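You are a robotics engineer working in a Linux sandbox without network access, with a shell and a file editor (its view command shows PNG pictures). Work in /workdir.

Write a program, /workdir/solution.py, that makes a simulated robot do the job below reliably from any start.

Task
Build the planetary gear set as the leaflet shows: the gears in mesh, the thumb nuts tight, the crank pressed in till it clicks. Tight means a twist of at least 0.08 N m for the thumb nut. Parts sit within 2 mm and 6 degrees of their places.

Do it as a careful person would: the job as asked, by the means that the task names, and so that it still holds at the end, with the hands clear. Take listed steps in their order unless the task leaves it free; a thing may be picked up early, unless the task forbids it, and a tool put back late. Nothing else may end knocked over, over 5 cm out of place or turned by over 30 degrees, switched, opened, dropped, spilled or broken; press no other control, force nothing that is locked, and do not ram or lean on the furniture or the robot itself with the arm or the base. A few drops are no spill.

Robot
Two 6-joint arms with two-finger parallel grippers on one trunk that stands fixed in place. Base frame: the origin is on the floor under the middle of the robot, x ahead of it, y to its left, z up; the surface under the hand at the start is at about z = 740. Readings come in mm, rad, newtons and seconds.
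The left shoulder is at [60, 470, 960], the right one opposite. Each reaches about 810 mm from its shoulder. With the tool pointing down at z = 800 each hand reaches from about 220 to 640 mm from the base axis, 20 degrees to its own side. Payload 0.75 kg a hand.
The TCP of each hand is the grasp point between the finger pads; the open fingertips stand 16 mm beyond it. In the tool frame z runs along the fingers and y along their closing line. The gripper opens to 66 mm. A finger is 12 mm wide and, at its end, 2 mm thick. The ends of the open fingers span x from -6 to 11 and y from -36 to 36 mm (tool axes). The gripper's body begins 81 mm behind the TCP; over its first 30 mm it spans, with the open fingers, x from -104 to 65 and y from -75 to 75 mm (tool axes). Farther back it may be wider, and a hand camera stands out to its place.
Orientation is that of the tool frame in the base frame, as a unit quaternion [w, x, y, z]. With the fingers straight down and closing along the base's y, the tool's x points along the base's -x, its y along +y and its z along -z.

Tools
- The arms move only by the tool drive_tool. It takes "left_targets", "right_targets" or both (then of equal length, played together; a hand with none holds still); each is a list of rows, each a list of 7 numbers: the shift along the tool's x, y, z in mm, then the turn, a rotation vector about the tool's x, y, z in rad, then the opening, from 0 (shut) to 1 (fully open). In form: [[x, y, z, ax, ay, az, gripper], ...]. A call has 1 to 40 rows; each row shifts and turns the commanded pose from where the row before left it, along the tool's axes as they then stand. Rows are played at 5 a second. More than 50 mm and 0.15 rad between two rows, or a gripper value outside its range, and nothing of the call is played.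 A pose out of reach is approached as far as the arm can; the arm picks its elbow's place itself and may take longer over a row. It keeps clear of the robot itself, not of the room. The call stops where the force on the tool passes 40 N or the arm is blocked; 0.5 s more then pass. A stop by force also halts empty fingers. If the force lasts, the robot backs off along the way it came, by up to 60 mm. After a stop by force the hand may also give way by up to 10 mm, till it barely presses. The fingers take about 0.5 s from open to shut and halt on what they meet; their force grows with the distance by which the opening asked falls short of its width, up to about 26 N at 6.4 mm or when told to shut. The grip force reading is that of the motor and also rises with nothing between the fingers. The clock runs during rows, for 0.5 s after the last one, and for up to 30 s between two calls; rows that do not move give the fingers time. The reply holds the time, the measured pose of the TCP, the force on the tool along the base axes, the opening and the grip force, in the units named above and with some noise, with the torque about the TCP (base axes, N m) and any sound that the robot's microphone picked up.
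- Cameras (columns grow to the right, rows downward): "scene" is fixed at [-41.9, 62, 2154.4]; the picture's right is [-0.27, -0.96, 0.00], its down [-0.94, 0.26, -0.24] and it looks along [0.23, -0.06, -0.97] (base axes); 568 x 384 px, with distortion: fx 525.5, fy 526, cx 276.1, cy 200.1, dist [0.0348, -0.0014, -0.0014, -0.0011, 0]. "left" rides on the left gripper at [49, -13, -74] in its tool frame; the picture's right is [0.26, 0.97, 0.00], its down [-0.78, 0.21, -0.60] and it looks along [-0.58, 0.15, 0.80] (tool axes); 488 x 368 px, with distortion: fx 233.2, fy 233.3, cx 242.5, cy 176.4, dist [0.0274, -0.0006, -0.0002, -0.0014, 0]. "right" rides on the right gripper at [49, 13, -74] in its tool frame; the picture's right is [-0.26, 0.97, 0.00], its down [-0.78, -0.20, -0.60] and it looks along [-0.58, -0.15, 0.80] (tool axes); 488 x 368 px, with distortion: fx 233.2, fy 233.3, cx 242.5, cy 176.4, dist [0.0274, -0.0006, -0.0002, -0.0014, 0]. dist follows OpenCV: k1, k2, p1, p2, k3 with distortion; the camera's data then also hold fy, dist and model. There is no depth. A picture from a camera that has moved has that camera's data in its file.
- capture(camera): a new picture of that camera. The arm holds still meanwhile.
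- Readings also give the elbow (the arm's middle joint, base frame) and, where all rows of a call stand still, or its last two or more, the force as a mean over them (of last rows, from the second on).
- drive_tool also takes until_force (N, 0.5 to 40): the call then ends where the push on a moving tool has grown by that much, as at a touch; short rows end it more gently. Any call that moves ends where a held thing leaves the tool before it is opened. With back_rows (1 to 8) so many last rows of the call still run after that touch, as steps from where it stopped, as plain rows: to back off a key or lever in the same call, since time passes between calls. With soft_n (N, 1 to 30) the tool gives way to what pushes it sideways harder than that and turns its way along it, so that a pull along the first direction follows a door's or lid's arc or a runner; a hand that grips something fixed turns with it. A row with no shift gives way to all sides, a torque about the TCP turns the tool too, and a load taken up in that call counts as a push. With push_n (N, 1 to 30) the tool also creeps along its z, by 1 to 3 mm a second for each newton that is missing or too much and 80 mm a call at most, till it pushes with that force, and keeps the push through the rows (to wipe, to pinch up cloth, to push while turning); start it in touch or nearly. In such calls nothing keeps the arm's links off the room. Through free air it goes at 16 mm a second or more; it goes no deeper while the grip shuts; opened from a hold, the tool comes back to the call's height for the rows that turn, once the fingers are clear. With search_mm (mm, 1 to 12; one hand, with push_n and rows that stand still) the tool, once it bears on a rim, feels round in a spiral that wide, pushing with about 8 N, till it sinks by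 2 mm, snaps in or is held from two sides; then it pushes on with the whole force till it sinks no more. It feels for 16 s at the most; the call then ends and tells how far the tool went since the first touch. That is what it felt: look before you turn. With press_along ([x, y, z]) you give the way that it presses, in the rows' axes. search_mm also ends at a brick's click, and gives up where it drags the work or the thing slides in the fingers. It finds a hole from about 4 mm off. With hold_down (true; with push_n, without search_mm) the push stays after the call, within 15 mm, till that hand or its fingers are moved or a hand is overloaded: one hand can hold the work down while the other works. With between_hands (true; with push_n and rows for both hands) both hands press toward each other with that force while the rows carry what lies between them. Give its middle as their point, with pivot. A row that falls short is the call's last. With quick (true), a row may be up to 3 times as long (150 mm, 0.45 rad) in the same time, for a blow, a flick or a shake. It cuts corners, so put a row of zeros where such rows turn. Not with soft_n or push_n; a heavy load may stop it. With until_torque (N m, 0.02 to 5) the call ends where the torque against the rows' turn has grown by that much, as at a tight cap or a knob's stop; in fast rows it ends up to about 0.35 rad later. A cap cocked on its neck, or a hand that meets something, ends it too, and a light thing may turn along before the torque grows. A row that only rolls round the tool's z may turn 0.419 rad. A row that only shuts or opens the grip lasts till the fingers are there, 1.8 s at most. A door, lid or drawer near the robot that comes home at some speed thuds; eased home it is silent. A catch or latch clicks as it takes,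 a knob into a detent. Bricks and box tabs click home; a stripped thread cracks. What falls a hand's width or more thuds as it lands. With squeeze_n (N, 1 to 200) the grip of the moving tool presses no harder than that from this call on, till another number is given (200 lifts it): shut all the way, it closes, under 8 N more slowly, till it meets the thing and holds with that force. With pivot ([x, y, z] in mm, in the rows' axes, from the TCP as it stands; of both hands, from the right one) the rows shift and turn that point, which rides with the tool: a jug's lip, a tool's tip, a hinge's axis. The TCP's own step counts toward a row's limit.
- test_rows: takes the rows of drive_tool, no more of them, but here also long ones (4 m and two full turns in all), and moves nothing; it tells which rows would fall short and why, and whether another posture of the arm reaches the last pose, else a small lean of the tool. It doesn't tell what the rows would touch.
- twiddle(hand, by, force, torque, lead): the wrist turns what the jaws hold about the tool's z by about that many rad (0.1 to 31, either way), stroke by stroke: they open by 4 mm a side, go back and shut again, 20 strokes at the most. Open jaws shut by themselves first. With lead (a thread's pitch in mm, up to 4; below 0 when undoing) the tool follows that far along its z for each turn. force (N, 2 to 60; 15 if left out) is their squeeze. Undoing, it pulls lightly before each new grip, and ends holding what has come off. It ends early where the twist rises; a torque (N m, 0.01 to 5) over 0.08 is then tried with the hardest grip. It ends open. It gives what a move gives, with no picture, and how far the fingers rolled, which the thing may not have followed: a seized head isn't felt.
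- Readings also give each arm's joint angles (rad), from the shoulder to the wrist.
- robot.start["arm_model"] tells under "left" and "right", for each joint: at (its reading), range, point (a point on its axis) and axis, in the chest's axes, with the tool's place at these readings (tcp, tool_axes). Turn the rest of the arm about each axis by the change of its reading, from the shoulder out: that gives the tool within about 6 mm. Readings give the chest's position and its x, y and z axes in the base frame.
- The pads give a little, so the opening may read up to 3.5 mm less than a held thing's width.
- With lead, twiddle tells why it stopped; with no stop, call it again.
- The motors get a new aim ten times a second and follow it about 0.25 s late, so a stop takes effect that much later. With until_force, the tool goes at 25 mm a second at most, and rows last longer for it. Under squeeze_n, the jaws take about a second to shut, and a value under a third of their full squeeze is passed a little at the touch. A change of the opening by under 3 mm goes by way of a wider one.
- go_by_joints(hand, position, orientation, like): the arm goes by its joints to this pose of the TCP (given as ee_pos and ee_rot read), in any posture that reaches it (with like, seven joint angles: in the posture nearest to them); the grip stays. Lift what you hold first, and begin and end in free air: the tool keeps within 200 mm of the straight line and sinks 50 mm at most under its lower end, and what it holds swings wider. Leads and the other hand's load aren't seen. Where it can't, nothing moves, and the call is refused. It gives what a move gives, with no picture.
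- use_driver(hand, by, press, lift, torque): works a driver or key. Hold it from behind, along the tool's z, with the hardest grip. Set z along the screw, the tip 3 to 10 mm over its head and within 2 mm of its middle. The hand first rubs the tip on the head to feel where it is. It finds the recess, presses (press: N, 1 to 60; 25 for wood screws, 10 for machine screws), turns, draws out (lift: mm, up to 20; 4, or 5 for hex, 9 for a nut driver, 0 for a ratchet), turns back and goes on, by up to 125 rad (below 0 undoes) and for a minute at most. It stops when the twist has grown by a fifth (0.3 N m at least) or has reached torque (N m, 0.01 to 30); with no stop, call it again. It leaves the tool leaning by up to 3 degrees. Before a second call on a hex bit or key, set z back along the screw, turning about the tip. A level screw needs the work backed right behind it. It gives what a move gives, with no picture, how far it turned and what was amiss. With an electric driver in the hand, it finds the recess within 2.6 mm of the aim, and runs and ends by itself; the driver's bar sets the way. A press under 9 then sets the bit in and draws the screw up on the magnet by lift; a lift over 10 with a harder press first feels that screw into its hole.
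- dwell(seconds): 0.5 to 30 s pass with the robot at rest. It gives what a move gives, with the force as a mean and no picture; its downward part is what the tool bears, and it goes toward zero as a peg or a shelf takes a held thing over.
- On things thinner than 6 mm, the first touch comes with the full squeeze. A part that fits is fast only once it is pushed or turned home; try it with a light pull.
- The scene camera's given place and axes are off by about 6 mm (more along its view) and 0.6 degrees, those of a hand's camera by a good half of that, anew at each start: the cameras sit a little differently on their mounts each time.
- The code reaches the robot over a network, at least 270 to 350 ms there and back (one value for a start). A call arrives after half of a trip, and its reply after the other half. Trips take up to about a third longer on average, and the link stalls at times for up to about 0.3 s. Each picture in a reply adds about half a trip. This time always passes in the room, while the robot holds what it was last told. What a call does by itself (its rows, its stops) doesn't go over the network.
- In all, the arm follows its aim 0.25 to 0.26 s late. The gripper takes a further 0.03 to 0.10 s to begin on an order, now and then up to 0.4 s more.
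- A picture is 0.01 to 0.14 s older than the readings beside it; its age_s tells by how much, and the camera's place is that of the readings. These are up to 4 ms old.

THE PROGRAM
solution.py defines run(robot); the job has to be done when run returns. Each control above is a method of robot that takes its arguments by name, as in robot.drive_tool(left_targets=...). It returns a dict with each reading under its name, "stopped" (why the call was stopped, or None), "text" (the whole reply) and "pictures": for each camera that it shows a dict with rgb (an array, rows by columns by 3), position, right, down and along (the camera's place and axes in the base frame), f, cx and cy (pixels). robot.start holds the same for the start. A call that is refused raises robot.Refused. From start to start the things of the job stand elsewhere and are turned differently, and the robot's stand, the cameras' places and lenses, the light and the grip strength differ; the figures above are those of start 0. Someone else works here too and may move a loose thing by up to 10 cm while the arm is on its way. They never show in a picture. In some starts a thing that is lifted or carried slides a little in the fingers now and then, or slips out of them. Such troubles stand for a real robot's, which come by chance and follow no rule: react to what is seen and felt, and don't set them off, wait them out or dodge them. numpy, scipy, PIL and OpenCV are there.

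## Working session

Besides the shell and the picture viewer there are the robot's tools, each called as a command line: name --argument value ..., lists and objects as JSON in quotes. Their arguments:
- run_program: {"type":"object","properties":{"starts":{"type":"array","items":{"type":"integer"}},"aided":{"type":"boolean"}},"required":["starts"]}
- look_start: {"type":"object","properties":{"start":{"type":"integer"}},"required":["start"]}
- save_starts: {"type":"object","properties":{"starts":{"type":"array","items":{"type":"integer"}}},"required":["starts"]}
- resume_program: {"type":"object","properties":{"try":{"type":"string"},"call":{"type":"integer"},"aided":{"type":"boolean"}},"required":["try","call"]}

Start 0 reads:
time: 0.0
left_ee_pos: [348.1, 231.7, 1036.0]
left_ee_rot: [-0.008, 0.002, 1.0, 0.007]
left_ft_force: [0.5, -0.1, 0.4]
left_ft_torque: [-0.02, -0.01, 0.0]
left_finger_gap: 66.0
left_grip_force: 0.0
left_joint angles: [0.691, 0.065, 0.0, 1.573, 0.0, 1.525, 0.688]
left_elbow: [121.1, 420.0, 1256.0]
right_ee_pos: [274.6, -89.9, 1073.5]
right_ee_rot: [-0.005, -0.002, 1.0, -0.009]
right_ft_force: [0.4, -0.4, 0.3]
right_ft_torque: [-0.04, 0.02, 0.02]
right_finger_gap: 66.0
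right_grip_force: 0.0
right_joint angles: [1.056, 0.293, 0.0, 1.133, 0.0, 1.737, 1.052]
right_elbow: [131.0, -345.0, 1229.9]
chest position: [-0.1, 0.3, 960.1]
chest axes: [[1.0, 0.0, 0.0], [0.0, 1.0, 0.0], [0.0, 0.0, 1.0]]
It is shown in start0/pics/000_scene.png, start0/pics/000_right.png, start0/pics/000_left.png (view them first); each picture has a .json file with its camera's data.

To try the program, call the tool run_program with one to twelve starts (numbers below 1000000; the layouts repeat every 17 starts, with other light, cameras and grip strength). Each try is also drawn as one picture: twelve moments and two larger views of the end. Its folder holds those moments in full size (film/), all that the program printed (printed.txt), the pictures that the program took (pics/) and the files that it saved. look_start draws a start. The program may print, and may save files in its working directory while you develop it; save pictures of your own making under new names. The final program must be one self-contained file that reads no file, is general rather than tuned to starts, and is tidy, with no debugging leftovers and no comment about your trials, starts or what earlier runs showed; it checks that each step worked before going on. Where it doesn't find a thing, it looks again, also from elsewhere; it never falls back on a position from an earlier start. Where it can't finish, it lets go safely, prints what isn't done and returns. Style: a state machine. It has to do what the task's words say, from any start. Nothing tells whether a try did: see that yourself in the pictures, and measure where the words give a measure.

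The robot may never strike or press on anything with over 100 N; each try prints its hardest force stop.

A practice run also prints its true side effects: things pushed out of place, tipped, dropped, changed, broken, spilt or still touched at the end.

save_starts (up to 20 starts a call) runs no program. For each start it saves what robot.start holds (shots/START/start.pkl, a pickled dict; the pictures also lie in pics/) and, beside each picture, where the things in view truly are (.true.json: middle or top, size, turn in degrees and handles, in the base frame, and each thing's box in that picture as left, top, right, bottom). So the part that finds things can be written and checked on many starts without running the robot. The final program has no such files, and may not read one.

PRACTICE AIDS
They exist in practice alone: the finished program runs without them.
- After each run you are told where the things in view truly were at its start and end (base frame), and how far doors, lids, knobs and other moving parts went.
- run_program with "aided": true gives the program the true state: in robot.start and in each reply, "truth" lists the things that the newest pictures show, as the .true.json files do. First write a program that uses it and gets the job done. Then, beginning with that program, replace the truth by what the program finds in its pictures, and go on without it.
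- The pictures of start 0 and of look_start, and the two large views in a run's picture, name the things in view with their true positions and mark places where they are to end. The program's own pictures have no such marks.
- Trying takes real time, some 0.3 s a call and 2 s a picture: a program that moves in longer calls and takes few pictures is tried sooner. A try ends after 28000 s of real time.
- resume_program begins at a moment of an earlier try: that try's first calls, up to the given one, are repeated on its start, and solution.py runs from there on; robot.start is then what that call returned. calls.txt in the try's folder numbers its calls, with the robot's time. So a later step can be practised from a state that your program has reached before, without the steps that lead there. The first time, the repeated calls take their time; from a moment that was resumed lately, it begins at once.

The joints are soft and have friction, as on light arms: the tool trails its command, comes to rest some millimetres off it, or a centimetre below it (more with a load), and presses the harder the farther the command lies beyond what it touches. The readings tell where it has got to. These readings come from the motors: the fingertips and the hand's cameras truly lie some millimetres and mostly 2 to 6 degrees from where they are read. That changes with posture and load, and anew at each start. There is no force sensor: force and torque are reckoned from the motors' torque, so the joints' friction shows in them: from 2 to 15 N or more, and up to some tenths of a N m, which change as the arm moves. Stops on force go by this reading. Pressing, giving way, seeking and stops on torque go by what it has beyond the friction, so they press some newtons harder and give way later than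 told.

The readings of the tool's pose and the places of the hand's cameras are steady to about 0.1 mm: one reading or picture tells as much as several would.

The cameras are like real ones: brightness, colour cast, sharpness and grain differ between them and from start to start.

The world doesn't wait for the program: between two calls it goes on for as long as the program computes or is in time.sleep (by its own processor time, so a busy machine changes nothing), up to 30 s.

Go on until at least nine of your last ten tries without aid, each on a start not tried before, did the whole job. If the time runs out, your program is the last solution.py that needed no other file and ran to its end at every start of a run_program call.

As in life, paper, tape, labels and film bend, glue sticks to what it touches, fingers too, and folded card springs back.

```bash
cd /workdir && ls -laR . | head -50 && cat start0/pics/*.json && nproc && free -g && python3 -c "import cv2, scipy, numpy; print(cv2.__version__, scipy.__version__, numpy.__version__)"
```

```text
.:
total 16
drwxr-xr-x  4 agent agent 4096 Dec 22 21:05 .
drwxr-xr-x 22 root  root  4096 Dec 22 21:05 ..
drwxr-xr-x  2 agent agent 4096 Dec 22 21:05 pics
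drwxr-xr-x  3 agent agent 4096 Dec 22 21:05 start0

./pics:
total 8
drwxr-xr-x 2 agent agent 4096 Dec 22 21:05 .
drwxr-xr-x 4 agent agent 4096 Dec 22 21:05 ..

./start0:
total 12
drwxr-xr-x 3 agent agent 4096 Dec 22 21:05 .
drwxr-xr-x 4 agent agent 4096 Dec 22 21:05 ..
drwxr-xr-x 2 agent agent 4096 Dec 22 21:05 pics

./start0/pics:
total 752
drwxr-xr-x 2 agent agent   4096 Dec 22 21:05 .
drwxr-xr-x 3 agent agent   4096 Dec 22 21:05 ..
-rw-r--r-- 1 agent agent    272 Jan  1  1970 000_left.json
-rw-r--r-- 1 agent agent 218231 Jan  1  1970 000_left.png
-rw-r--r-- 1 agent agent    276 Jan  1  1970 000_right.json
-rw-r--r-- 1 agent agent 212649 Jan  1  1970 000_right.png
-rw-r--r-- 1 agent agent    276 Jan  1  1970 000_scene.json
-rw-r--r-- 1 agent agent 314675 Jan  1  1970 000_scene.png
{"position": [300.7, 218.2, 1110.8], "right": [-0.2543, 0.967, 0.0176], "down": [0.786, 0.1961, 0.5863], "along": [0.5634, 0.1629, -0.81], "f": 233.2, "cx": 242.5, "cy": 176.4, "fy": 233.3, "dist": [0.0274, -0.0006, -0.0002, -0.0014, 0], "model": "radial", "age_s": 0.048}{"position": [227.4, -76.0, 1147.9], "right": [0.2508, 0.9678, -0.02], "down": [0.7831, -0.1908, 0.5919], "along": [0.5691, -0.1641, -0.8057], "f": 233.2, "cx": 242.5, "cy": 176.4, "fy": 233.3, "dist": [0.0274, -0.0006, -0.0002, -0.0014, 0], "model": "radial", "age_s": 0.032}{"position": [-41.9, 62.0, 2154.4], "right": [-0.2672, -0.9636, 0.0], "down": [-0.9355, 0.2594, -0.2401], "along": [0.2313, -0.0641, -0.9708], "f": 525.5, "cx": 276.1, "cy": 200.1, "fy": 526.0, "dist": [0.0348, -0.0014, -0.0014, -0.0011, 0], "model": "radial", "age_s": 0.087}2
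               total        used        free      shared  buff/cache   available
Mem:               3           0           3           0           0           3
Swap:              0           0           0
4.12.0 1.16.1 2.3.5
```

View /workdir/start0/pics/000_scene.png

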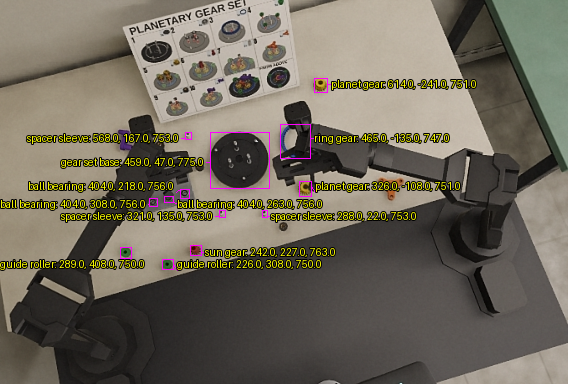

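View /workdir/start0/pics/000_right.png

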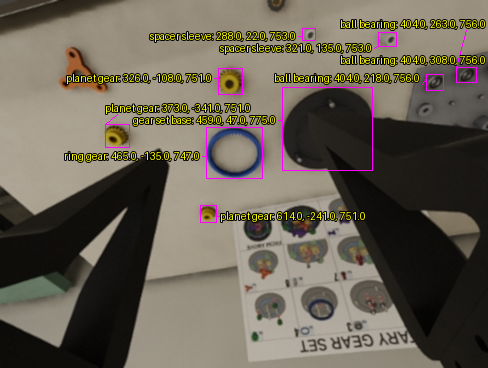

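View /workdir/start0/pics/000_left.png

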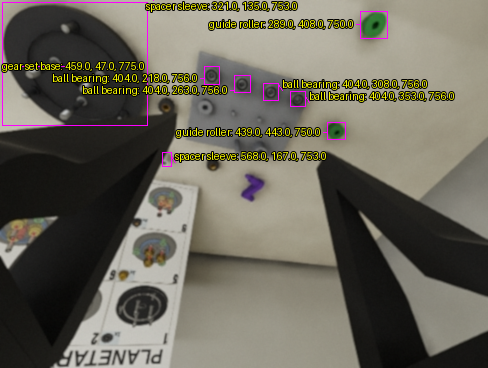

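save_starts --starts '[0,1,2,3,4,5,6,7,8,9,10,11,12,13,14,15,16]'

```text
shots/0: start.pkl, pics/000_scene.true.json, pics/000_right.true.json, pics/000_left.true.json
shots/1: start.pkl, pics/000_scene.true.json, pics/000_right.true.json, pics/000_left.true.json
shots/2: start.pkl, pics/000_scene.true.json, pics/000_right.true.json, pics/000_left.true.json
shots/3: start.pkl, pics/000_scene.true.json, pics/000_right.true.json, pics/000_left.true.json
shots/4: start.pkl, pics/000_scene.true.json, pics/000_right.true.json, pics/000_left.true.json
shots/5: start.pkl, pics/000_scene.true.json, pics/000_right.true.json, pics/000_left.true.json
shots/6: start.pkl, pics/000_scene.true.json, pics/000_right.true.json, pics/000_left.true.json
shots/7: start.pkl, pics/000_scene.true.json, pics/000_right.true.json, pics/000_left.true.json
shots/8: start.pkl, pics/000_scene.true.json, pics/000_right.true.json, pics/000_left.true.json
shots/9: start.pkl, pics/000_scene.true.json, pics/000_right.true.json, pics/000_left.true.json
shots/10: start.pkl, pics/000_scene.true.json, pics/000_right.true.json, pics/000_left.true.json
shots/11: start.pkl, pics/000_scene.true.json, pics/000_right.true.json, pics/000_left.true.json
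shots/12: start.pkl, pics/000_scene.true.json, pics/000_right.true.json, pics/000_left.true.json
shots/13: start.pkl, pics/000_scene.true.json, pics/000_right.true.json, pics/000_left.true.json
shots/14: start.pkl, pics/000_scene.true.json, pics/000_right.true.json, pics/000_left.true.json
shots/15: start.pkl, pics/000_scene.true.json, pics/000_right.true.json, pics/000_left.true.json
shots/16: start.pkl, pics/000_scene.true.json, pics/000_right.true.json, pics/000_left.true.json
```

look_start --start 0

```text
time: 0.0
left_ee_pos: [348.1, 231.7, 1036.0]
left_ee_rot: [-0.008, 0.002, 1.0, 0.007]
left_ft_force: [0.5, -0.1, 0.4]
left_ft_torque: [-0.02, -0.01, 0.0]
left_finger_gap: 66.0
left_grip_force: 0.0
left_joint angles: [0.691, 0.065, 0.0, 1.573, 0.0, 1.525, 0.688]
left_elbow: [121.1, 420.0, 1256.0]
right_ee_pos: [274.6, -89.9, 1073.5]
right_ee_rot: [-0.005, -0.002, 1.0, -0.009]
right_ft_force: [0.4, -0.4, 0.3]
right_ft_torque: [-0.04, 0.02, 0.02]
right_finger_gap: 66.0
right_grip_force: 0.0
right_joint angles: [1.056, 0.293, 0.0, 1.133, 0.0, 1.737, 1.052]
right_elbow: [131.0, -345.0, 1229.9]
chest position: [-0.1, 0.3, 960.1]
chest axes: [[1.0, 0.0, 0.0], [0.0, 1.0, 0.0], [0.0, 0.0, 1.0]]
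pictures: runs/002_start0/pics/000_scene.png, runs/002_start0/pics/000_right.png, runs/002_start0/pics/000_left.png
```

```bash
cd /workdir && ls -R shots/0 runs; for f in shots/0/pics/*.true.json; do echo $f; cat $f; echo; done; python3 -c "
import pickle
d=pickle.load(open('shots/0/start.pkl','rb'))
for k,v in d.items():
    if k=='pictures':
        for c,p in v.items():
            print(c,{a:(b.shape if hasattr(b,'shape') and b.ndim>1 else b) for a,b in p.items()})
    else: print(k,repr(v))
"; pip list 2>/dev/null; which gcc g++ cc
```

```text
runs:
002_start0

runs/002_start0:
pics

runs/002_start0/pics:
000_left.json
000_left.png
000_right.json
000_right.png
000_scene.json
000_scene.png

shots/0:
pics
start.pkl

shots/0/pics:
000_left.json
000_left.png
000_left.true.json
000_right.json
000_right.png
000_right.true.json
000_scene.json
000_scene.png
000_scene.true.json
shots/0/pics/000_left.true.json
{"time_s": 0.0, "things": [{"name": "gear set base", "centre": [459.0, 47.0, 775.0], "size": [164.0, 164.0, 71.0], "yaw": -92.0, "tilt": 0, "foot_top_z": [740.0, 811.0], "box": [2, 2, 147, 125]}, {"name": "ball bearing", "centre": [404.0, 353.0, 756.0], "size": [22.0, 22.0, 7.0], "yaw": -90.0, "tilt": 0, "foot_top_z": [753.0, 760.0], "box": [290, 91, 305, 106]}, {"name": "ball bearing", "centre": [404.0, 308.0, 756.0], "size": [22.0, 22.0, 7.0], "yaw": -90.0, "tilt": 0, "foot_top_z": [753.0, 760.0], "box": [263, 83, 278, 100]}, {"name": "ball bearing", "centre": [404.0, 263.0, 756.0], "size": [22.0, 22.0, 7.0], "yaw": -90.0, "tilt": 0, "foot_top_z": [753.0, 760.0], "box": [234, 75, 250, 92]}, {"name": "ball bearing", "centre": [404.0, 218.0, 756.0], "size": [22.0, 22.0, 7.0], "yaw": -90.0, "tilt": 0, "foot_top_z": [753.0, 760.0], "box": [204, 66, 219, 84]}, {"name":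 "ring gear", "centre": [465.0, -135.0, 747.0], "size": [112.0, 112.0, 14.0], "yaw": -62.0, "tilt": 0, "foot_top_z": [740.0, 754.0]}, {"name": "planet gear", "centre": [614.0, -241.0, 751.0], "size": [39.0, 39.0, 23.0], "yaw": -119.0, "tilt": 0, "foot_top_z": [740.0, 763.0]}, {"name": "spacer sleeve", "centre": [568.0, 167.0, 753.0], "size": [13.0, 13.0, 26.0], "yaw": -58.0, "tilt": 0, "foot_top_z": [740.0, 766.0], "box": [162, 152, 171, 166]}, {"name": "planet gear", "centre": [326.0, -108.0, 751.0], "size": [39.0, 39.0, 23.0], "yaw": -80.0, "tilt": 0, "foot_top_z": [740.0, 763.0]}, {"name": "spacer sleeve", "centre": [321.0, 135.0, 753.0], "size": [13.0, 13.0, 26.0], "yaw": -133.0, "tilt": 0, "foot_top_z": [740.0, 766.0], "box": [146, -18, 161, -14]}, {"name": "planet gear", "centre": [373.0, -341.0, 751.0], "size": [39.0, 39.0, 23.0], "yaw": 29.0, "tilt": 0, "foot_top_z": [740.0, 763.0]}, {"name": "spacer sleeve", "centre": [288.0, 22.0, 753.0], "size": [13.0, 13.0, 26.0], "yaw": -159.0, "tilt": 0, "foot_top_z": [740.0, 766.0]}, {"name": "guide roller", "centre": [226.0, 308.0, 750.0], "size": [27.0, 27.0, 21.0], "yaw": -117.0, "tilt": 0, "foot_top_z": [740.0, 761.0]}, {"name": "guide roller", "centre": [289.0, 408.0, 750.0], "size": [27.0, 27.0, 21.0], "yaw": 167.0, "tilt": 0, "foot_top_z": [740.0, 761.0], "box": [360, 11, 387, 38]}, {"name": "guide roller", "centre": [439.0, 443.0, 750.0], "size": [27.0, 27.0, 21.0], "yaw": 20.0, "tilt": 0, "foot_top_z": [740.0, 761.0], "box": [327, 122, 345, 139]}, {"name": "sun gear", "centre": [242.0, 227.0, 763.0], "size": [27.0, 27.0, 47.0], "yaw": -119.0, "tilt": 0, "foot_top_z": [740.0, 787.0]}]}
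shots/0/pics/000_right.true.json
{"time_s": 0.0, "things": [{"name": "gear set base", "centre": [459.0, 47.0, 775.0], "size": [164.0, 164.0, 71.0], "yaw": -92.0, "tilt": 0, "foot_top_z": [740.0, 811.0], "box": [282, 87, 372, 170]}, {"name": "ball bearing", "centre": [404.0, 353.0, 756.0], "size": [22.0, 22.0, 7.0], "yaw": -90.0, "tilt": 0, "foot_top_z": [753.0, 760.0]}, {"name": "ball bearing", "centre": [404.0, 308.0, 756.0], "size": [22.0, 22.0, 7.0], "yaw": -90.0, "tilt": 0, "foot_top_z": [753.0, 760.0], "box": [488, 59, 500, 75]}, {"name": "ball bearing", "centre": [404.0, 263.0, 756.0], "size": [22.0, 22.0, 7.0], "yaw": -90.0, "tilt": 0, "foot_top_z": [753.0, 760.0], "box": [456, 67, 476, 82]}, {"name": "ball bearing", "centre": [404.0, 218.0, 756.0], "size": [22.0, 22.0, 7.0], "yaw": -90.0, "tilt": 0, "foot_top_z": [753.0, 760.0], "box": [426, 74, 443, 90]}, {"name": "ring gear", "centre": [465.0, -135.0, 747.0], "size": [112.0, 112.0, 14.0], "yaw": -62.0, "tilt": 0, "foot_top_z": [740.0, 754.0], "box": [206, 127, 262, 178]}, {"name": "planet gear", "centre": [614.0, -241.0, 751.0], "size": [39.0, 39.0, 23.0], "yaw": -119.0, "tilt": 0, "foot_top_z": [740.0, 763.0], "box": [200, 205, 216, 222]}, {"name": "spacer sleeve", "centre": [568.0, 167.0, 753.0], "size": [13.0, 13.0, 26.0], "yaw": -58.0, "tilt": 0, "foot_top_z": [740.0, 766.0]}, {"name": "planet gear", "centre": [326.0, -108.0, 751.0], "size": [39.0, 39.0, 23.0], "yaw": -80.0, "tilt": 0, "foot_top_z": [740.0, 763.0], "box": [218, 68, 242, 94]}, {"name": "spacer sleeve", "centre": [321.0, 135.0, 753.0], "size": [13.0, 13.0, 26.0], "yaw": -133.0, "tilt": 0, "foot_top_z": [740.0, 766.0], "box": [378, 32, 396, 46]}, {"name": "planet gear", "centre": [373.0, -341.0, 751.0], "size": [39.0, 39.0, 23.0], "yaw": 29.0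, "tilt": 0, "foot_top_z": [740.0, 763.0], "box": [105, 124, 129, 147]}, {"name": "spacer sleeve", "centre": [288.0, 22.0, 753.0], "size": [13.0, 13.0, 26.0], "yaw": -159.0, "tilt": 0, "foot_top_z": [740.0, 766.0], "box": [302, 28, 315, 40]}, {"name": "guide roller", "centre": [226.0, 308.0, 750.0], "size": [27.0, 27.0, 21.0], "yaw": -117.0, "tilt": 0, "foot_top_z": [740.0, 761.0]}, {"name": "guide roller", "centre": [289.0, 408.0, 750.0], "size": [27.0, 27.0, 21.0], "yaw": 167.0, "tilt": 0, "foot_top_z": [740.0, 761.0]}, {"name": "guide roller", "centre": [439.0, 443.0, 750.0], "size": [27.0, 27.0, 21.0], "yaw": 20.0, "tilt": 0, "foot_top_z": [740.0, 761.0]}, {"name": "sun gear", "centre": [242.0, 227.0, 763.0], "size": [27.0, 27.0, 47.0], "yaw": -119.0, "tilt": 0, "foot_top_z": [740.0, 787.0]}]}
shots/0/pics/000_scene.true.json
{"time_s": 0.0, "things": [{"name": "gear set base", "centre": [459.0, 47.0, 775.0], "size": [164.0, 164.0, 71.0], "yaw": -92.0, "tilt": 0, "foot_top_z": [740.0, 811.0], "box": [210, 132, 269, 188]}, {"name": "ball bearing", "centre": [404.0, 353.0, 756.0], "size": [22.0, 22.0, 7.0], "yaw": -90.0, "tilt": 0, "foot_top_z": [753.0, 760.0]}, {"name": "ball bearing", "centre": [404.0, 308.0, 756.0], "size": [22.0, 22.0, 7.0], "yaw": -90.0, "tilt": 0, "foot_top_z": [753.0, 760.0], "box": [149, 198, 157, 206]}, {"name": "ball bearing", "centre": [404.0, 263.0, 756.0], "size": [22.0, 22.0, 7.0], "yaw": -90.0, "tilt": 0, "foot_top_z": [753.0, 760.0], "box": [164, 196, 173, 202]}, {"name": "ball bearing", "centre": [404.0, 218.0, 756.0], "size": [22.0, 22.0, 7.0], "yaw": -90.0, "tilt": 0, "foot_top_z": [753.0, 760.0], "box": [180, 189, 189, 198]}, {"name": "ring gear", "centre": [465.0, -135.0, 747.0], "size": [112.0, 112.0, 14.0], "yaw": -62.0, "tilt":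 0, "foot_top_z": [740.0, 754.0], "box": [280, 124, 310, 158]}, {"name": "planet gear", "centre": [614.0, -241.0, 751.0], "size": [39.0, 39.0, 23.0], "yaw": -119.0, "tilt": 0, "foot_top_z": [740.0, 763.0], "box": [314, 78, 327, 92]}, {"name": "spacer sleeve", "centre": [568.0, 167.0, 753.0], "size": [13.0, 13.0, 26.0], "yaw": -58.0, "tilt": 0, "foot_top_z": [740.0, 766.0], "box": [185, 132, 191, 139]}, {"name": "planet gear", "centre": [326.0, -108.0, 751.0], "size": [39.0, 39.0, 23.0], "yaw": -80.0, "tilt": 0, "foot_top_z": [740.0, 763.0], "box": [299, 181, 311, 196]}, {"name": "spacer sleeve", "centre": [321.0, 135.0, 753.0], "size": [13.0, 13.0, 26.0], "yaw": -133.0, "tilt": 0, "foot_top_z": [740.0, 766.0], "box": [219, 210, 225, 217]}, {"name": "planet gear", "centre": [373.0, -341.0, 751.0], "size": [39.0, 39.0, 23.0], "yaw": 29.0, "tilt": 0, "foot_top_z": [740.0, 763.0]}, {"name": "spacer sleeve", "centre": [288.0, 22.0, 753.0], "size": [13.0, 13.0, 26.0], "yaw": -159.0, "tilt": 0, "foot_top_z": [740.0, 766.0], "box": [262, 210, 267, 217]}, {"name": "guide roller", "centre": [226.0, 308.0, 750.0], "size": [27.0, 27.0, 21.0], "yaw": -117.0, "tilt": 0, "foot_top_z": [740.0, 761.0], "box": [162, 259, 173, 269]}, {"name": "guide roller", "centre": [289.0, 408.0, 750.0], "size": [27.0, 27.0, 21.0], "yaw": 167.0, "tilt": 0, "foot_top_z": [740.0, 761.0], "box": [120, 247, 131, 258]}, {"name": "guide roller", "centre": [439.0, 443.0, 750.0], "size": [27.0, 27.0, 21.0], "yaw": 20.0, "tilt": 0, "foot_top_z": [740.0, 761.0]}, {"name": "sun gear", "centre": [242.0, 227.0, 763.0], "size": [27.0, 27.0, 47.0], "yaw": -119.0, "tilt": 0, "foot_top_z": [740.0, 787.0], "box": [190, 245, 201, 255]}]}
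stopped None
text 'time: 0.0\nleft_ee_pos: [348.1, 231.7, 1036.0]\nleft_ee_rot: [-0.008, 0.002, 1.0, 0.007]\nleft_ft_force: [0.5, -0.1, 0.4]\nleft_ft_torque: [-0.02, -0.01, 0.0]\nleft_finger_gap: 66.0\nleft_grip_force: 0.0\nleft_joint angles: [0.691, 0.065, 0.0, 1.573, 0.0, 1.525, 0.688]\nleft_elbow: [121.1, 420.0, 1256.0]\nright_ee_pos: [274.6, -89.9, 1073.5]\nright_ee_rot: [-0.005, -0.002, 1.0, -0.009]\nright_ft_force: [0.4, -0.4, 0.3]\nright_ft_torque: [-0.04, 0.02, 0.02]\nright_finger_gap: 66.0\nright_grip_force: 0.0\nright_joint angles: [1.056, 0.293, 0.0, 1.133, 0.0, 1.737, 1.052]\nright_elbow: [131.0, -345.0, 1229.9]\nchest position: [-0.1, 0.3, 960.1]\nchest axes: [[1.0, 0.0, 0.0], [0.0, 1.0, 0.0], [0.0, 0.0, 1.0]]'
time 0.0
left_ee_pos [348.1, 231.7, 1036.0]
left_ee_rot [-0.008, 0.002, 1.0, 0.007]
left_ft_force [0.5, -0.1, 0.4]
left_ft_torque [-0.02, -0.01, 0.0]
left_finger_gap 66.0
left_grip_force 0.0
left_joint angles [0.691, 0.065, 0.0, 1.573, 0.0, 1.525, 0.688]
left_elbow [121.1, 420.0, 1256.0]
right_ee_pos [274.6, -89.9, 1073.5]
right_ee_rot [-0.005, -0.002, 1.0, -0.009]
right_ft_force [0.4, -0.4, 0.3]
right_ft_torque [-0.04, 0.02, 0.02]
right_finger_gap 66.0
right_grip_force 0.0
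right_joint angles [1.056, 0.293, 0.0, 1.133, 0.0, 1.737, 1.052]
right_elbow [131.0, -345.0, 1229.9]
chest position [-0.1, 0.3, 960.1]
chest axes [[1.0, 0.0, 0.0], [0.0, 1.0, 0.0], [0.0, 0.0, 1.0]]
scene {'position': array([ -41.9,   62. , 2154.4]), 'right': array([-0.2672, -0.9636,  0.    ]), 'down': array([-0.9355,  0.2594, -0.2401]), 'along': array([ 0.2313, -0.0641, -0.9708]), 'f': 525.5, 'cx': 276.1, 'cy': 200.1, 'fy': 526.0, 'dist': array([ 0.0348, -0.0014, -0.0014, -0.0011,  0.    ]), 'model': 'radial', 'age_s': 0.087, 'rgb': (384, 568, 3)}
right {'position': array([ 227.4,  -76. , 1147.9]), 'right': array([ 0.2508,  0.9678, -0.02  ]), 'down': array([ 0.7831, -0.1908,  0.5919]), 'along': array([ 0.5691, -0.1641, -0.8057]), 'f': 233.2, 'cx': 242.5, 'cy': 176.4, 'fy': 233.3, 'dist': array([ 0.0274, -0.0006, -0.0002, -0.0014,  0.    ]), 'model': 'radial', 'age_s': 0.032, 'rgb': (368, 488, 3)}
left {'position': array([ 300.7,  218.2, 1110.8]), 'right': array([-0.2543,  0.967 ,  0.0176]), 'down': array([0.786 , 0.1961, 0.5863]), 'along': array([ 0.5634,  0.1629, -0.81  ]), 'f': 233.2, 'cx': 242.5, 'cy': 176.4, 'fy': 233.3, 'dist': array([ 0.0274, -0.0006, -0.0002, -0.0014,  0.    ]), 'model': 'radial', 'age_s': 0.048, 'rgb': (368, 488, 3)}
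arm_model {'left': {'at': [0.6908, 0.0644, 0.0, 1.57254, 0.00017, 1.52629, 0.68714], 'range': [[-3.05433, 3.05433], [-1.81514, 1.22173], [0.0, 0.0], [0.03491, 3.10669], [-3.05433, 3.05433], [-1.8326, 2.19911], [-3.05433, 3.05433]], 'point': [[60.0, 470.0, -48.0], [60.0, 470.0, 0.0], [60.0, 470.0, 0.0], [120.7, 419.8, 295.5], [274.5, 292.7, 282.3], [351.4, 229.1, 275.7], [349.6, 230.5, 171.0]], 'axis': [[0.0, 0.0, -1.0], [0.6372, 0.7707, 0.0], [0.0, 0.0, 0.0], [0.6372, 0.7707, 0.0], [-0.769, 0.6358, 0.0661], [0.6372, 0.7707, -0.0002], [0.0168, -0.0136, 0.9998]], 'slides': [False, False, False, False, False, False, False], 'tcp': [348.1, 231.8, 76.0], 'tool_axes': [[-0.9999, 0.0028, 0.0161], [0.003, 0.9999, 0.0136], [-0.016, 0.0136, -0.9998]]}, 'right': {'at': [1.05662, 0.29287, 0.0, 1.13359, 0.00017, 1.7359, 1.05156], 'range': [[-3.05433, 3.05433], [-1.81514, 1.22173], [0.0, 0.0], [0.03491, 3.10669], [-3.05433, 3.05433], [-1.8326, 2.19911], [-3.05433, 3.05433]], 'point': [[60.0, -470.0, -48.1], [60.0, -470.0, 0.0], [60.0, -470.0, 0.0], [130.6, -344.9, 270.0], [228.0, -172.6, 298.8], [276.6, -86.4, 313.2], [275.5, -88.3, 208.5]], 'axis': [[0.0, 0.0, 1.0], [-0.8707, 0.4917, 0.0], [0.0, 0.0, 0.0], [-0.8707, 0.4917, 0.0], [0.4866, 0.8617, 0.1439], [-0.8707, 0.4917, 0.0001], [-0.0103, -0.018, -0.9998]], 'slides': [False, False, False, False, False, False, False], 'tcp': [274.6, -90.0, 113.5], 'tool_axes': [[-0.9999, -0.0042, 0.0096], [-0.0044, 0.9998, -0.018], [-0.0095, -0.018, -0.9998]]}}which: no gcc in (/usr/local/sbin:/usr/local/bin:/usr/sbin:/usr/bin:/sbin:/bin)
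which: no g++ in (/usr/local/sbin:/usr/local/bin:/usr/sbin:/usr/bin:/sbin:/bin)
which: no cc in (/usr/local/sbin:/usr/local/bin:/usr/sbin:/usr/bin:/sbin:/bin)
```

```bash
cd /workdir && mkdir -p v && python3 -c "
import cv2,numpy as np
ims=[cv2.imread(f'shots/{i}/pics/000_scene.png') for i in range(17)]
print([i.shape for i in ims])
for k in range(3):
    s=ims[k*6:k*6+6]
    while len(s)<6: s.append(np.zeros_like(ims[0]))
    cv2.imwrite(f'v/sc{k}.png',np.vstack([np.hstack(s[:3]),np.hstack(s[3:])]))
cv2.imwrite('v/s0.png',cv2.resize(ims[0],None,fx=3,fy=3,interpolation=cv2.INTER_CUBIC))
"; python3 -V; python3 -c "
import pkgutil
print(sorted(m.name for m in pkgutil.iter_modules() if 'site-packages' in str(m.module_finder)))"; lscpu | head -30
```

```text
[(384, 568, 3), (384, 568, 3), (384, 568, 3), (384, 568, 3), (384, 568, 3), (384, 568, 3), (384, 568, 3), (384, 568, 3), (384, 568, 3), (384, 568, 3), (384, 568, 3), (384, 568, 3), (384, 568, 3), (384, 568, 3), (384, 568, 3), (384, 568, 3), (384, 568, 3)]
Python 3.13.15
['OpenGL', 'PIL', 'absl', 'etils', 'fsspec', 'glfw', 'importlib_resources', 'mujoco', 'numpy', 'scipy', 'typing_extensions', 'zipp']bash: lscpu: command not found
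```

View /workdir/v/s0.png

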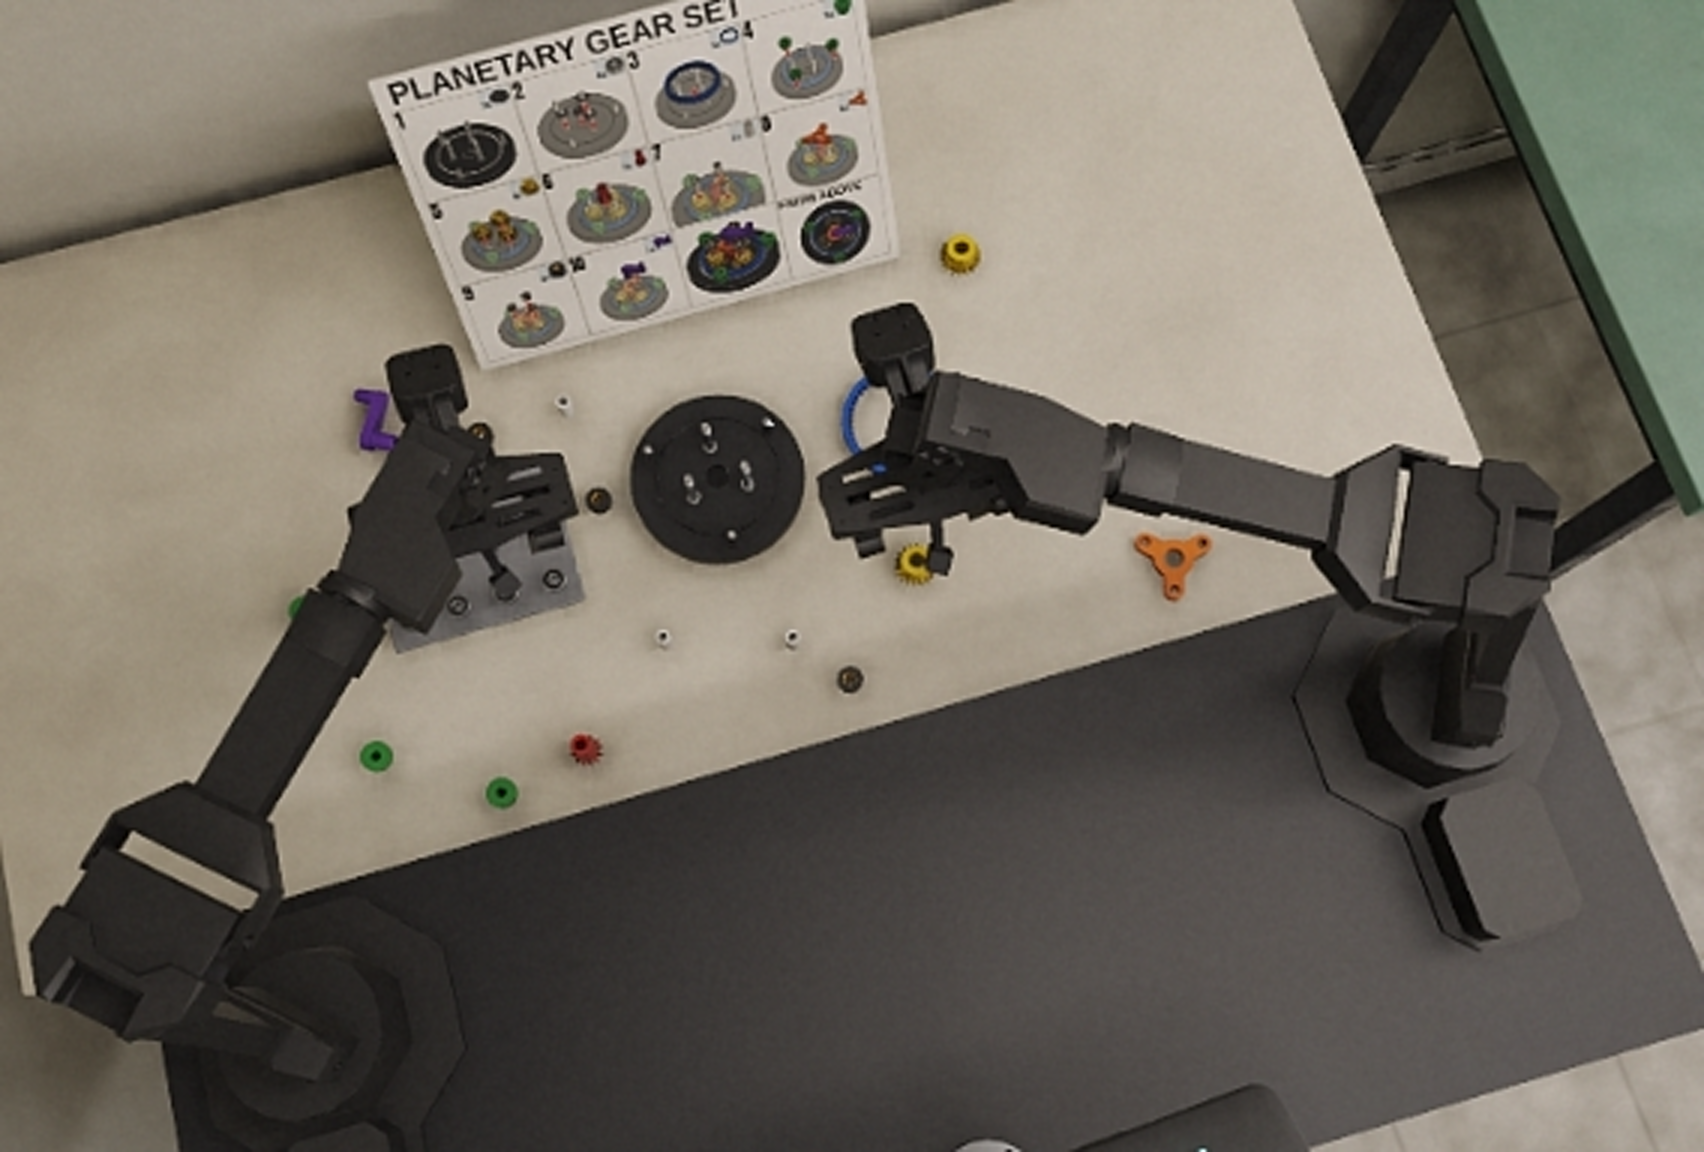

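View /workdir/v/sc0.png

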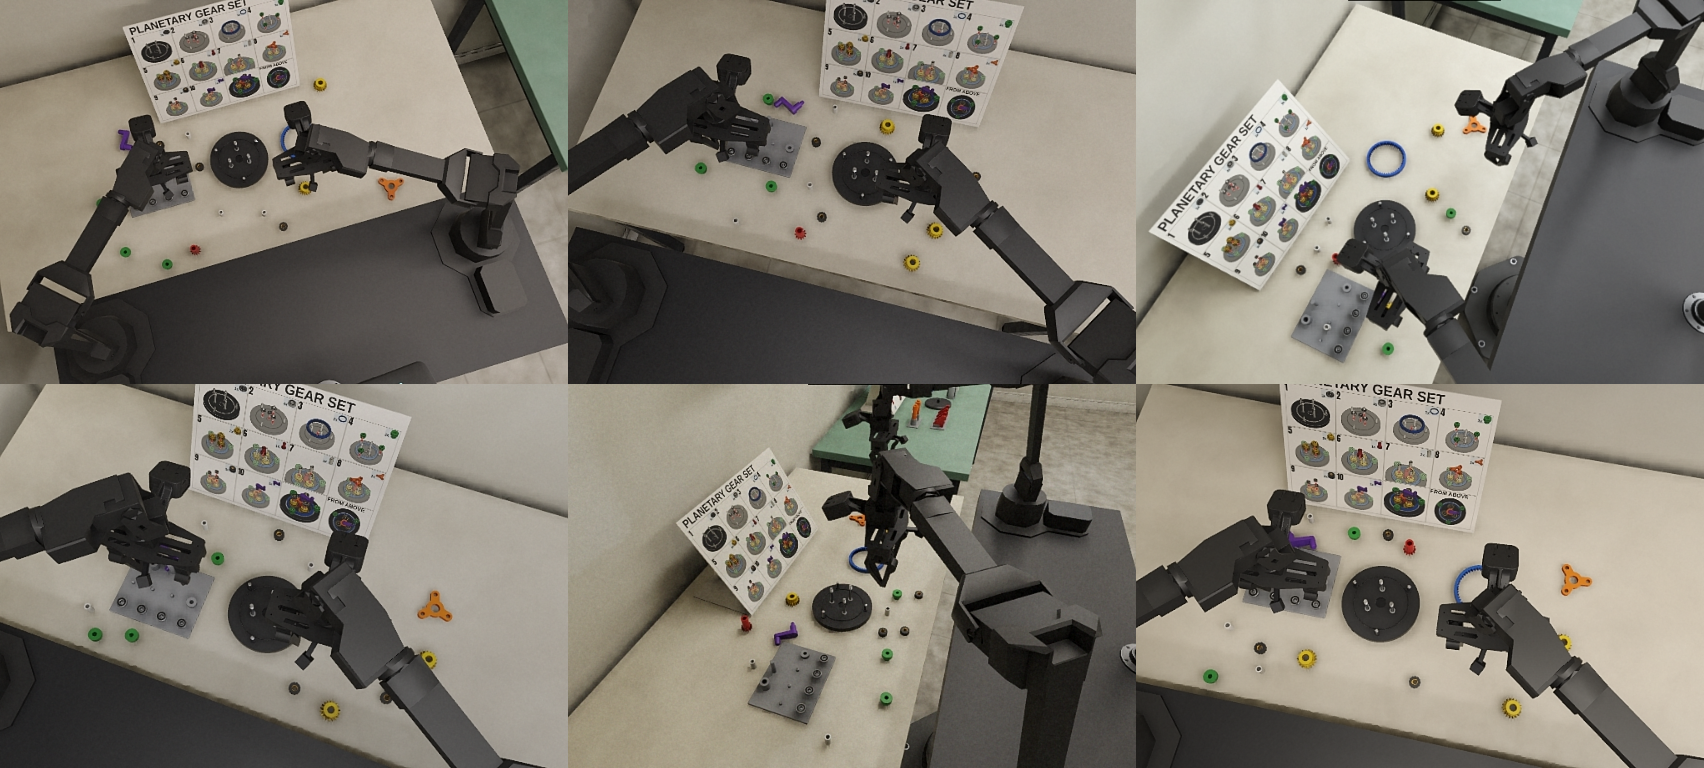

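View /workdir/v/sc1.png

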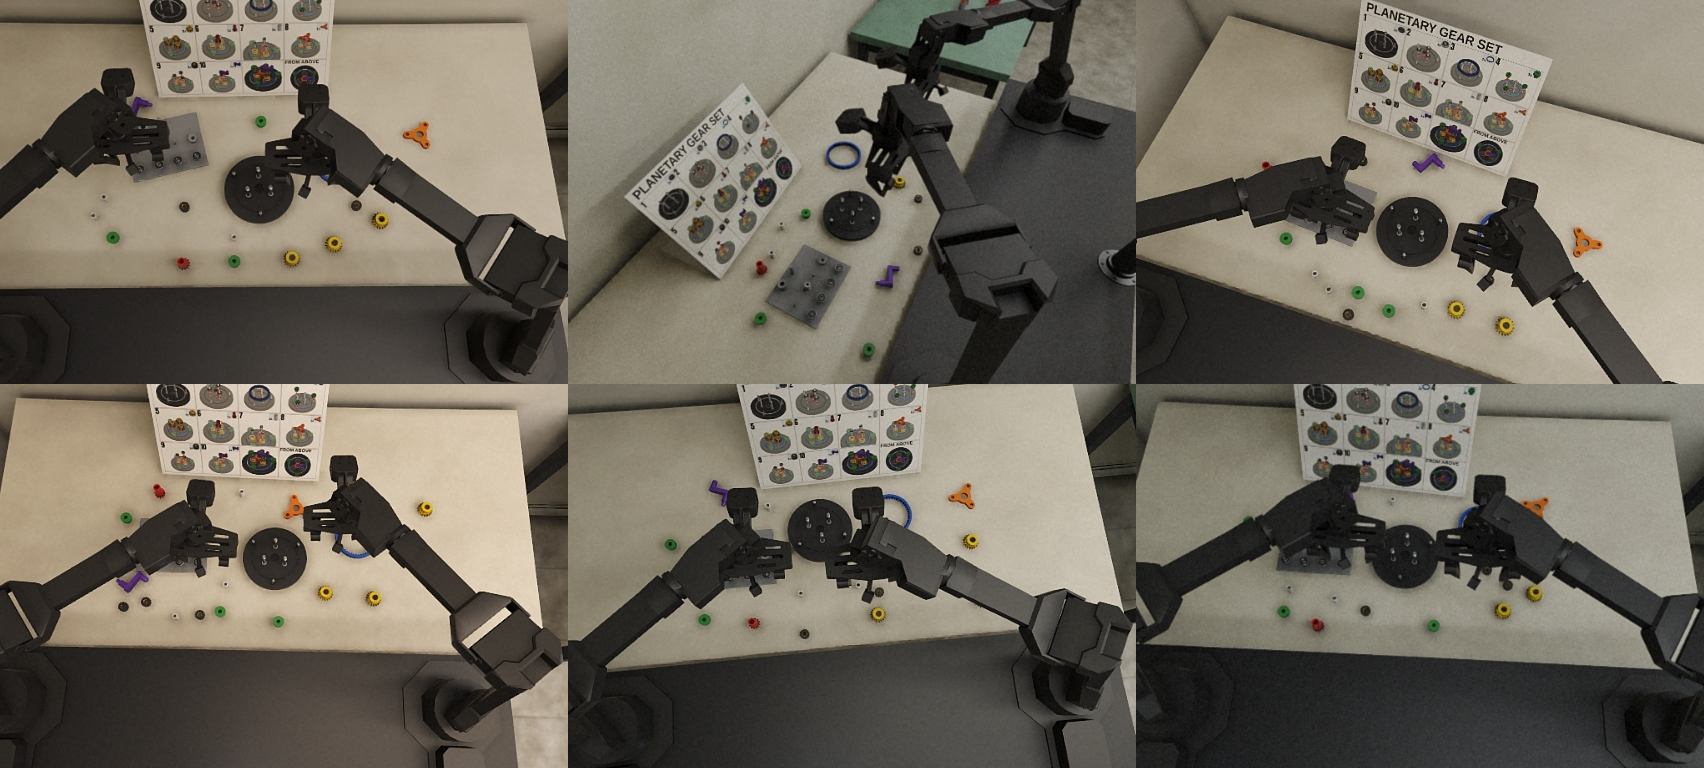

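View /workdir/v/sc2.png

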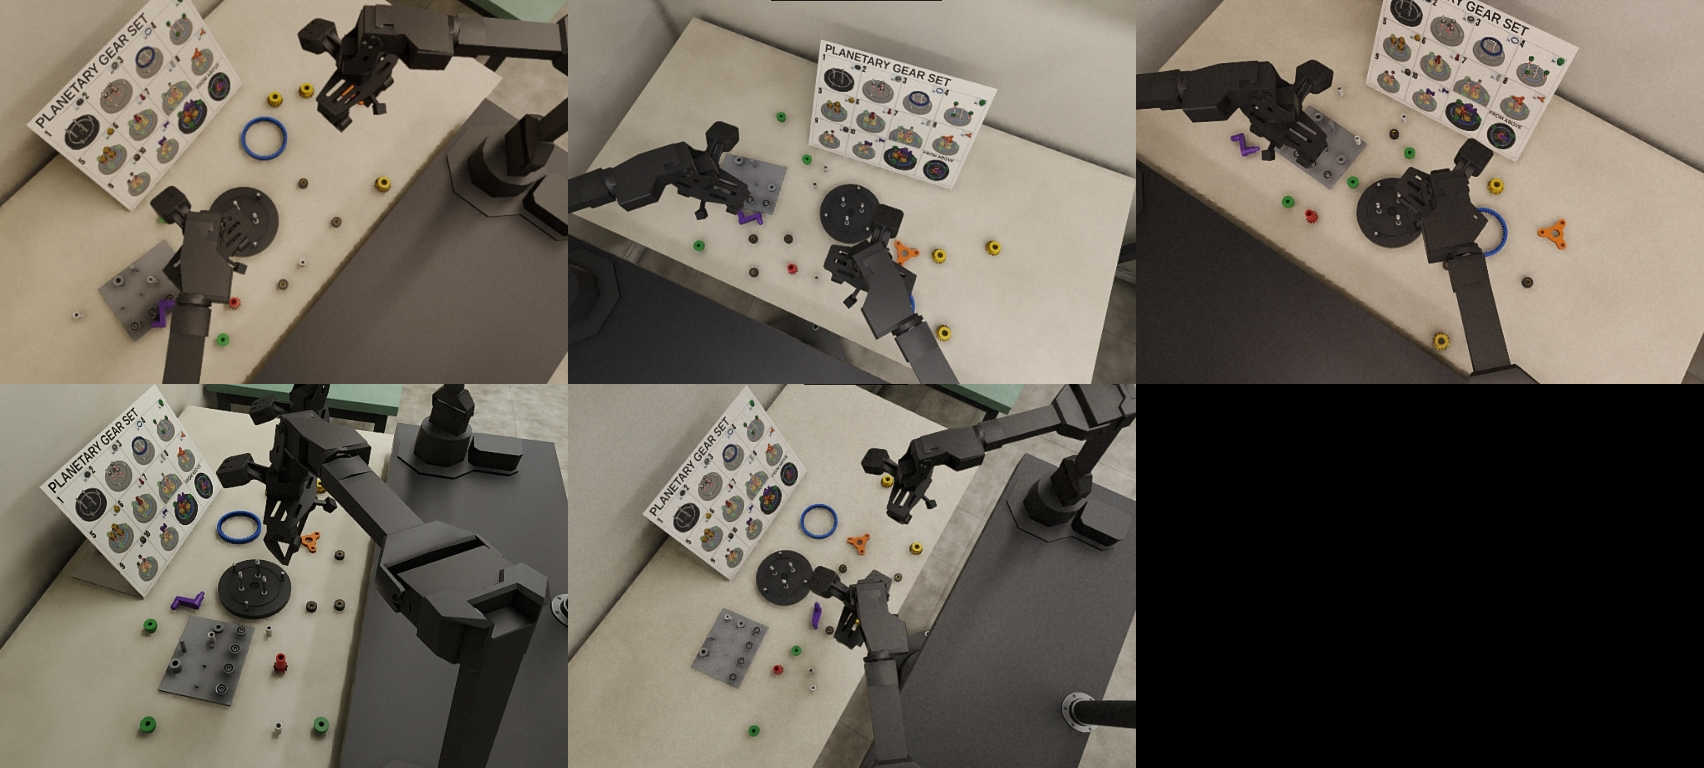

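```bash
cd /workdir && mkdir -p dev && cat > dev/explib.py <<'EOF'
import numpy as np, cv2, pickle, time
from scipy.spatial.transform import Rotation as Rot
def q2R(q): return Rot.from_quat([q[1],q[2],q[3],q[0]]).as_matrix()
def R2q(R):
    q=Rot.from_matrix(R).as_quat(); return [q[3],q[0],q[1],q[2]]
def rv(v): return Rot.from_rotvec(v).as_matrix()
def lg(R): return Rot.from_matrix(R).as_rotvec()
DOWN=np.diag([-1.,1,-1])
def down(yaw=0,pitch=0): return rv([0,0,np.radians(yaw)])@DOWN@rv([0,np.radians(pitch),0])
def ray(pic,uv):
    K=np.array([[pic['f'],0,pic['cx']],[0,pic['fy'],pic['cy']],[0,0,1]])
    n=cv2.undistortPoints(np.array(uv,float).reshape(-1,1,2),K,np.array(pic['dist'])).reshape(-1,2)
    return n[:,:1]*pic['right']+n[:,1:]*pic['down']+pic['along']
def onz(pic,uv,z):
    d=ray(pic,uv); return pic['position']+d*((z-pic['position'][2])/d[:,2:])
class X:
    def __init__(s,robot):
        s.r=robot; s.last=robot.start; s.log=[('start',{},robot.start)]
        s.cmd={h:s.pose(h) for h in('left','right')}; s.g={h:min(1,s.last[h+'_finger_gap']/66) for h in('left','right')}
    def pose(s,h): return np.array(s.last[h+'_ee_pos'],float),q2R(s.last[h+'_ee_rot'])
    def call(s,name,**k):
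        o=getattr(s.r,name)(**k); s.log.append((name,k,o))
        if 'left_ee_pos' in o: s.last=o
        return o
    def show(s,h,tag=''):
        p,R=s.pose(h);cp,cR=s.cmd[h];o=s.last
        print(len(s.log)-1,tag,'t',o['time'],h,p,'err',(p-cp).round(1),np.degrees(lg(R@cR.T)).round(1),'F',o[h+'_ft_force'],'T',o[h+'_ft_torque'],'gap',o[h+'_finger_gap'],o[h+'_grip_force'],o['stopped'],list(o.get('pictures',{})))
    def rows(s,h,p,R=None,g=None,step=40,astep=.14,hold=0):
        cp,cR=s.cmd[h]; p=np.array(p,float); R=cR if R is None else R
        if g is not None: s.g[h]=g
        w=lg(cR.T@R); n=max(1,int(np.ceil(max(np.linalg.norm(p-cp)/step,np.linalg.norm(w)/astep))))
        rows=[];Ri=cR
        for i in range(n):
            rows.append([*map(float,Ri.T@(p-cp)/n),*map(float,w/n),s.g[h]]);Ri=Ri@rv(w/n)
        s.cmd[h]=(p,R)
        return rows+[[0,0,0,0,0,0,s.g[h]]]*hold
    def go(s,h,p,R=None,g=None,step=40,hold=0,tag='go',**k):
        rows=s.rows(h,p,R,g,step,hold=hold)
        while rows:
            o=s.call('drive_tool',**{h+'_targets':rows[:40]},**k); rows=rows[40:]
        s.show(h,tag); return o
    def cap(s,c):
        o=s.call('capture',camera=c); return o['pictures'][c]
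    def save(s): pickle.dump(s.log,open('log.pkl','wb'))
EOF
python3 -c "
import sys; sys.path.insert(0,'dev')
from explib import *
d=pickle.load(open('shots/0/start.pkl','rb'))
print(onz(d['pictures']['scene'],np.array([[482,368],[898,258],[1175,560],[375,420],[597,500],[850,680],[480,435],[395,650],[583,600]])/3,740))
"
cat > dev/e1.py <<'EOF'
def run(robot):
    x=X(robot)
    try:
        print([a for a in dir(robot) if not a.startswith('_')])
        o=x.go('left',[250,500,1050],down(0)); print(o['text']); print({k:v for k,v in o.items() if k not in('text','pictures')})
        x.go('right',[300,-400,1050],down(0))
        o=x.call('capture',camera='scene'); print(o['text']); print(o.keys())
        for p in ([560,20,1000],[620,110,970],[620,-50,970],[580,110,880],[580,-50,880]):
            x.go('right',p,down(12,-20)); x.cap('right')
        x.go('right',[430,40,900],down(30)); x.cap('right')
        x.go('right',[430,40,850],down(30)); x.cap('right')
        x.go('right',[430,40,850],down(30),g=0,hold=3); x.cap('right')
        x.go('right',[430,-135,850],down(30),g=1);
        x.go('right',[430,-135,800],down(30),g=1); x.cap('right')
        x.go('right',[316,-108,800],down(30)); x.cap('right')
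        x.go('right',[260,-350,790],down(30)); x.cap('right')
        x.go('left',[430,285,950],down(-20))
        x.go('left',[430,285,850],down(-20)); x.cap('left')
        x.go('left',[400,263,800],down(-20)); x.cap('left')
        x.go('left',[580,350,810],down(-20)); x.cap('left')
        x.go('left',[460,165,810],down(-20)); x.cap('left')
        x.go('left',[230,227,830],down(-40)); x.cap('left')
        x.go('left',[280,408,800],down(-40)); x.cap('left')
    finally: x.save()
EOF
cat dev/explib.py dev/e1.py > solution.py
```

```text
[[ 603.55433098  226.42346179  740.        ]
 [ 607.56510106 -188.58294584  740.        ]
 [ 246.04916705 -352.03153882  740.        ]
 [ 578.85589559  335.16375857  740.        ]
 [ 446.23991655  151.69582055  740.        ]
 [ 217.6382728   -30.4737297   740.        ]
 [ 538.05864243  243.0370296   740.        ]
 [ 355.68481495  362.70737514  740.        ]
 [ 355.81065795  186.7060689   740.        ]]
```

```bash
cd /workdir && python3 -c "
import sys; sys.path.insert(0,'dev')
from explib import *
d=pickle.load(open('shots/0/start.pkl','rb'))
for z in (900,950,1000,1050): print(onz(d['pictures']['scene'],np.array([[370,80]])/3,z))
"
```

```text
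[[821.26651847 243.06102332 900.        ]]
[[786.86096528 235.84398635 950.        ]]
[[ 752.45541208  228.62694939 1000.        ]]
[[ 718.04985889  221.40991243 1050.        ]]
```

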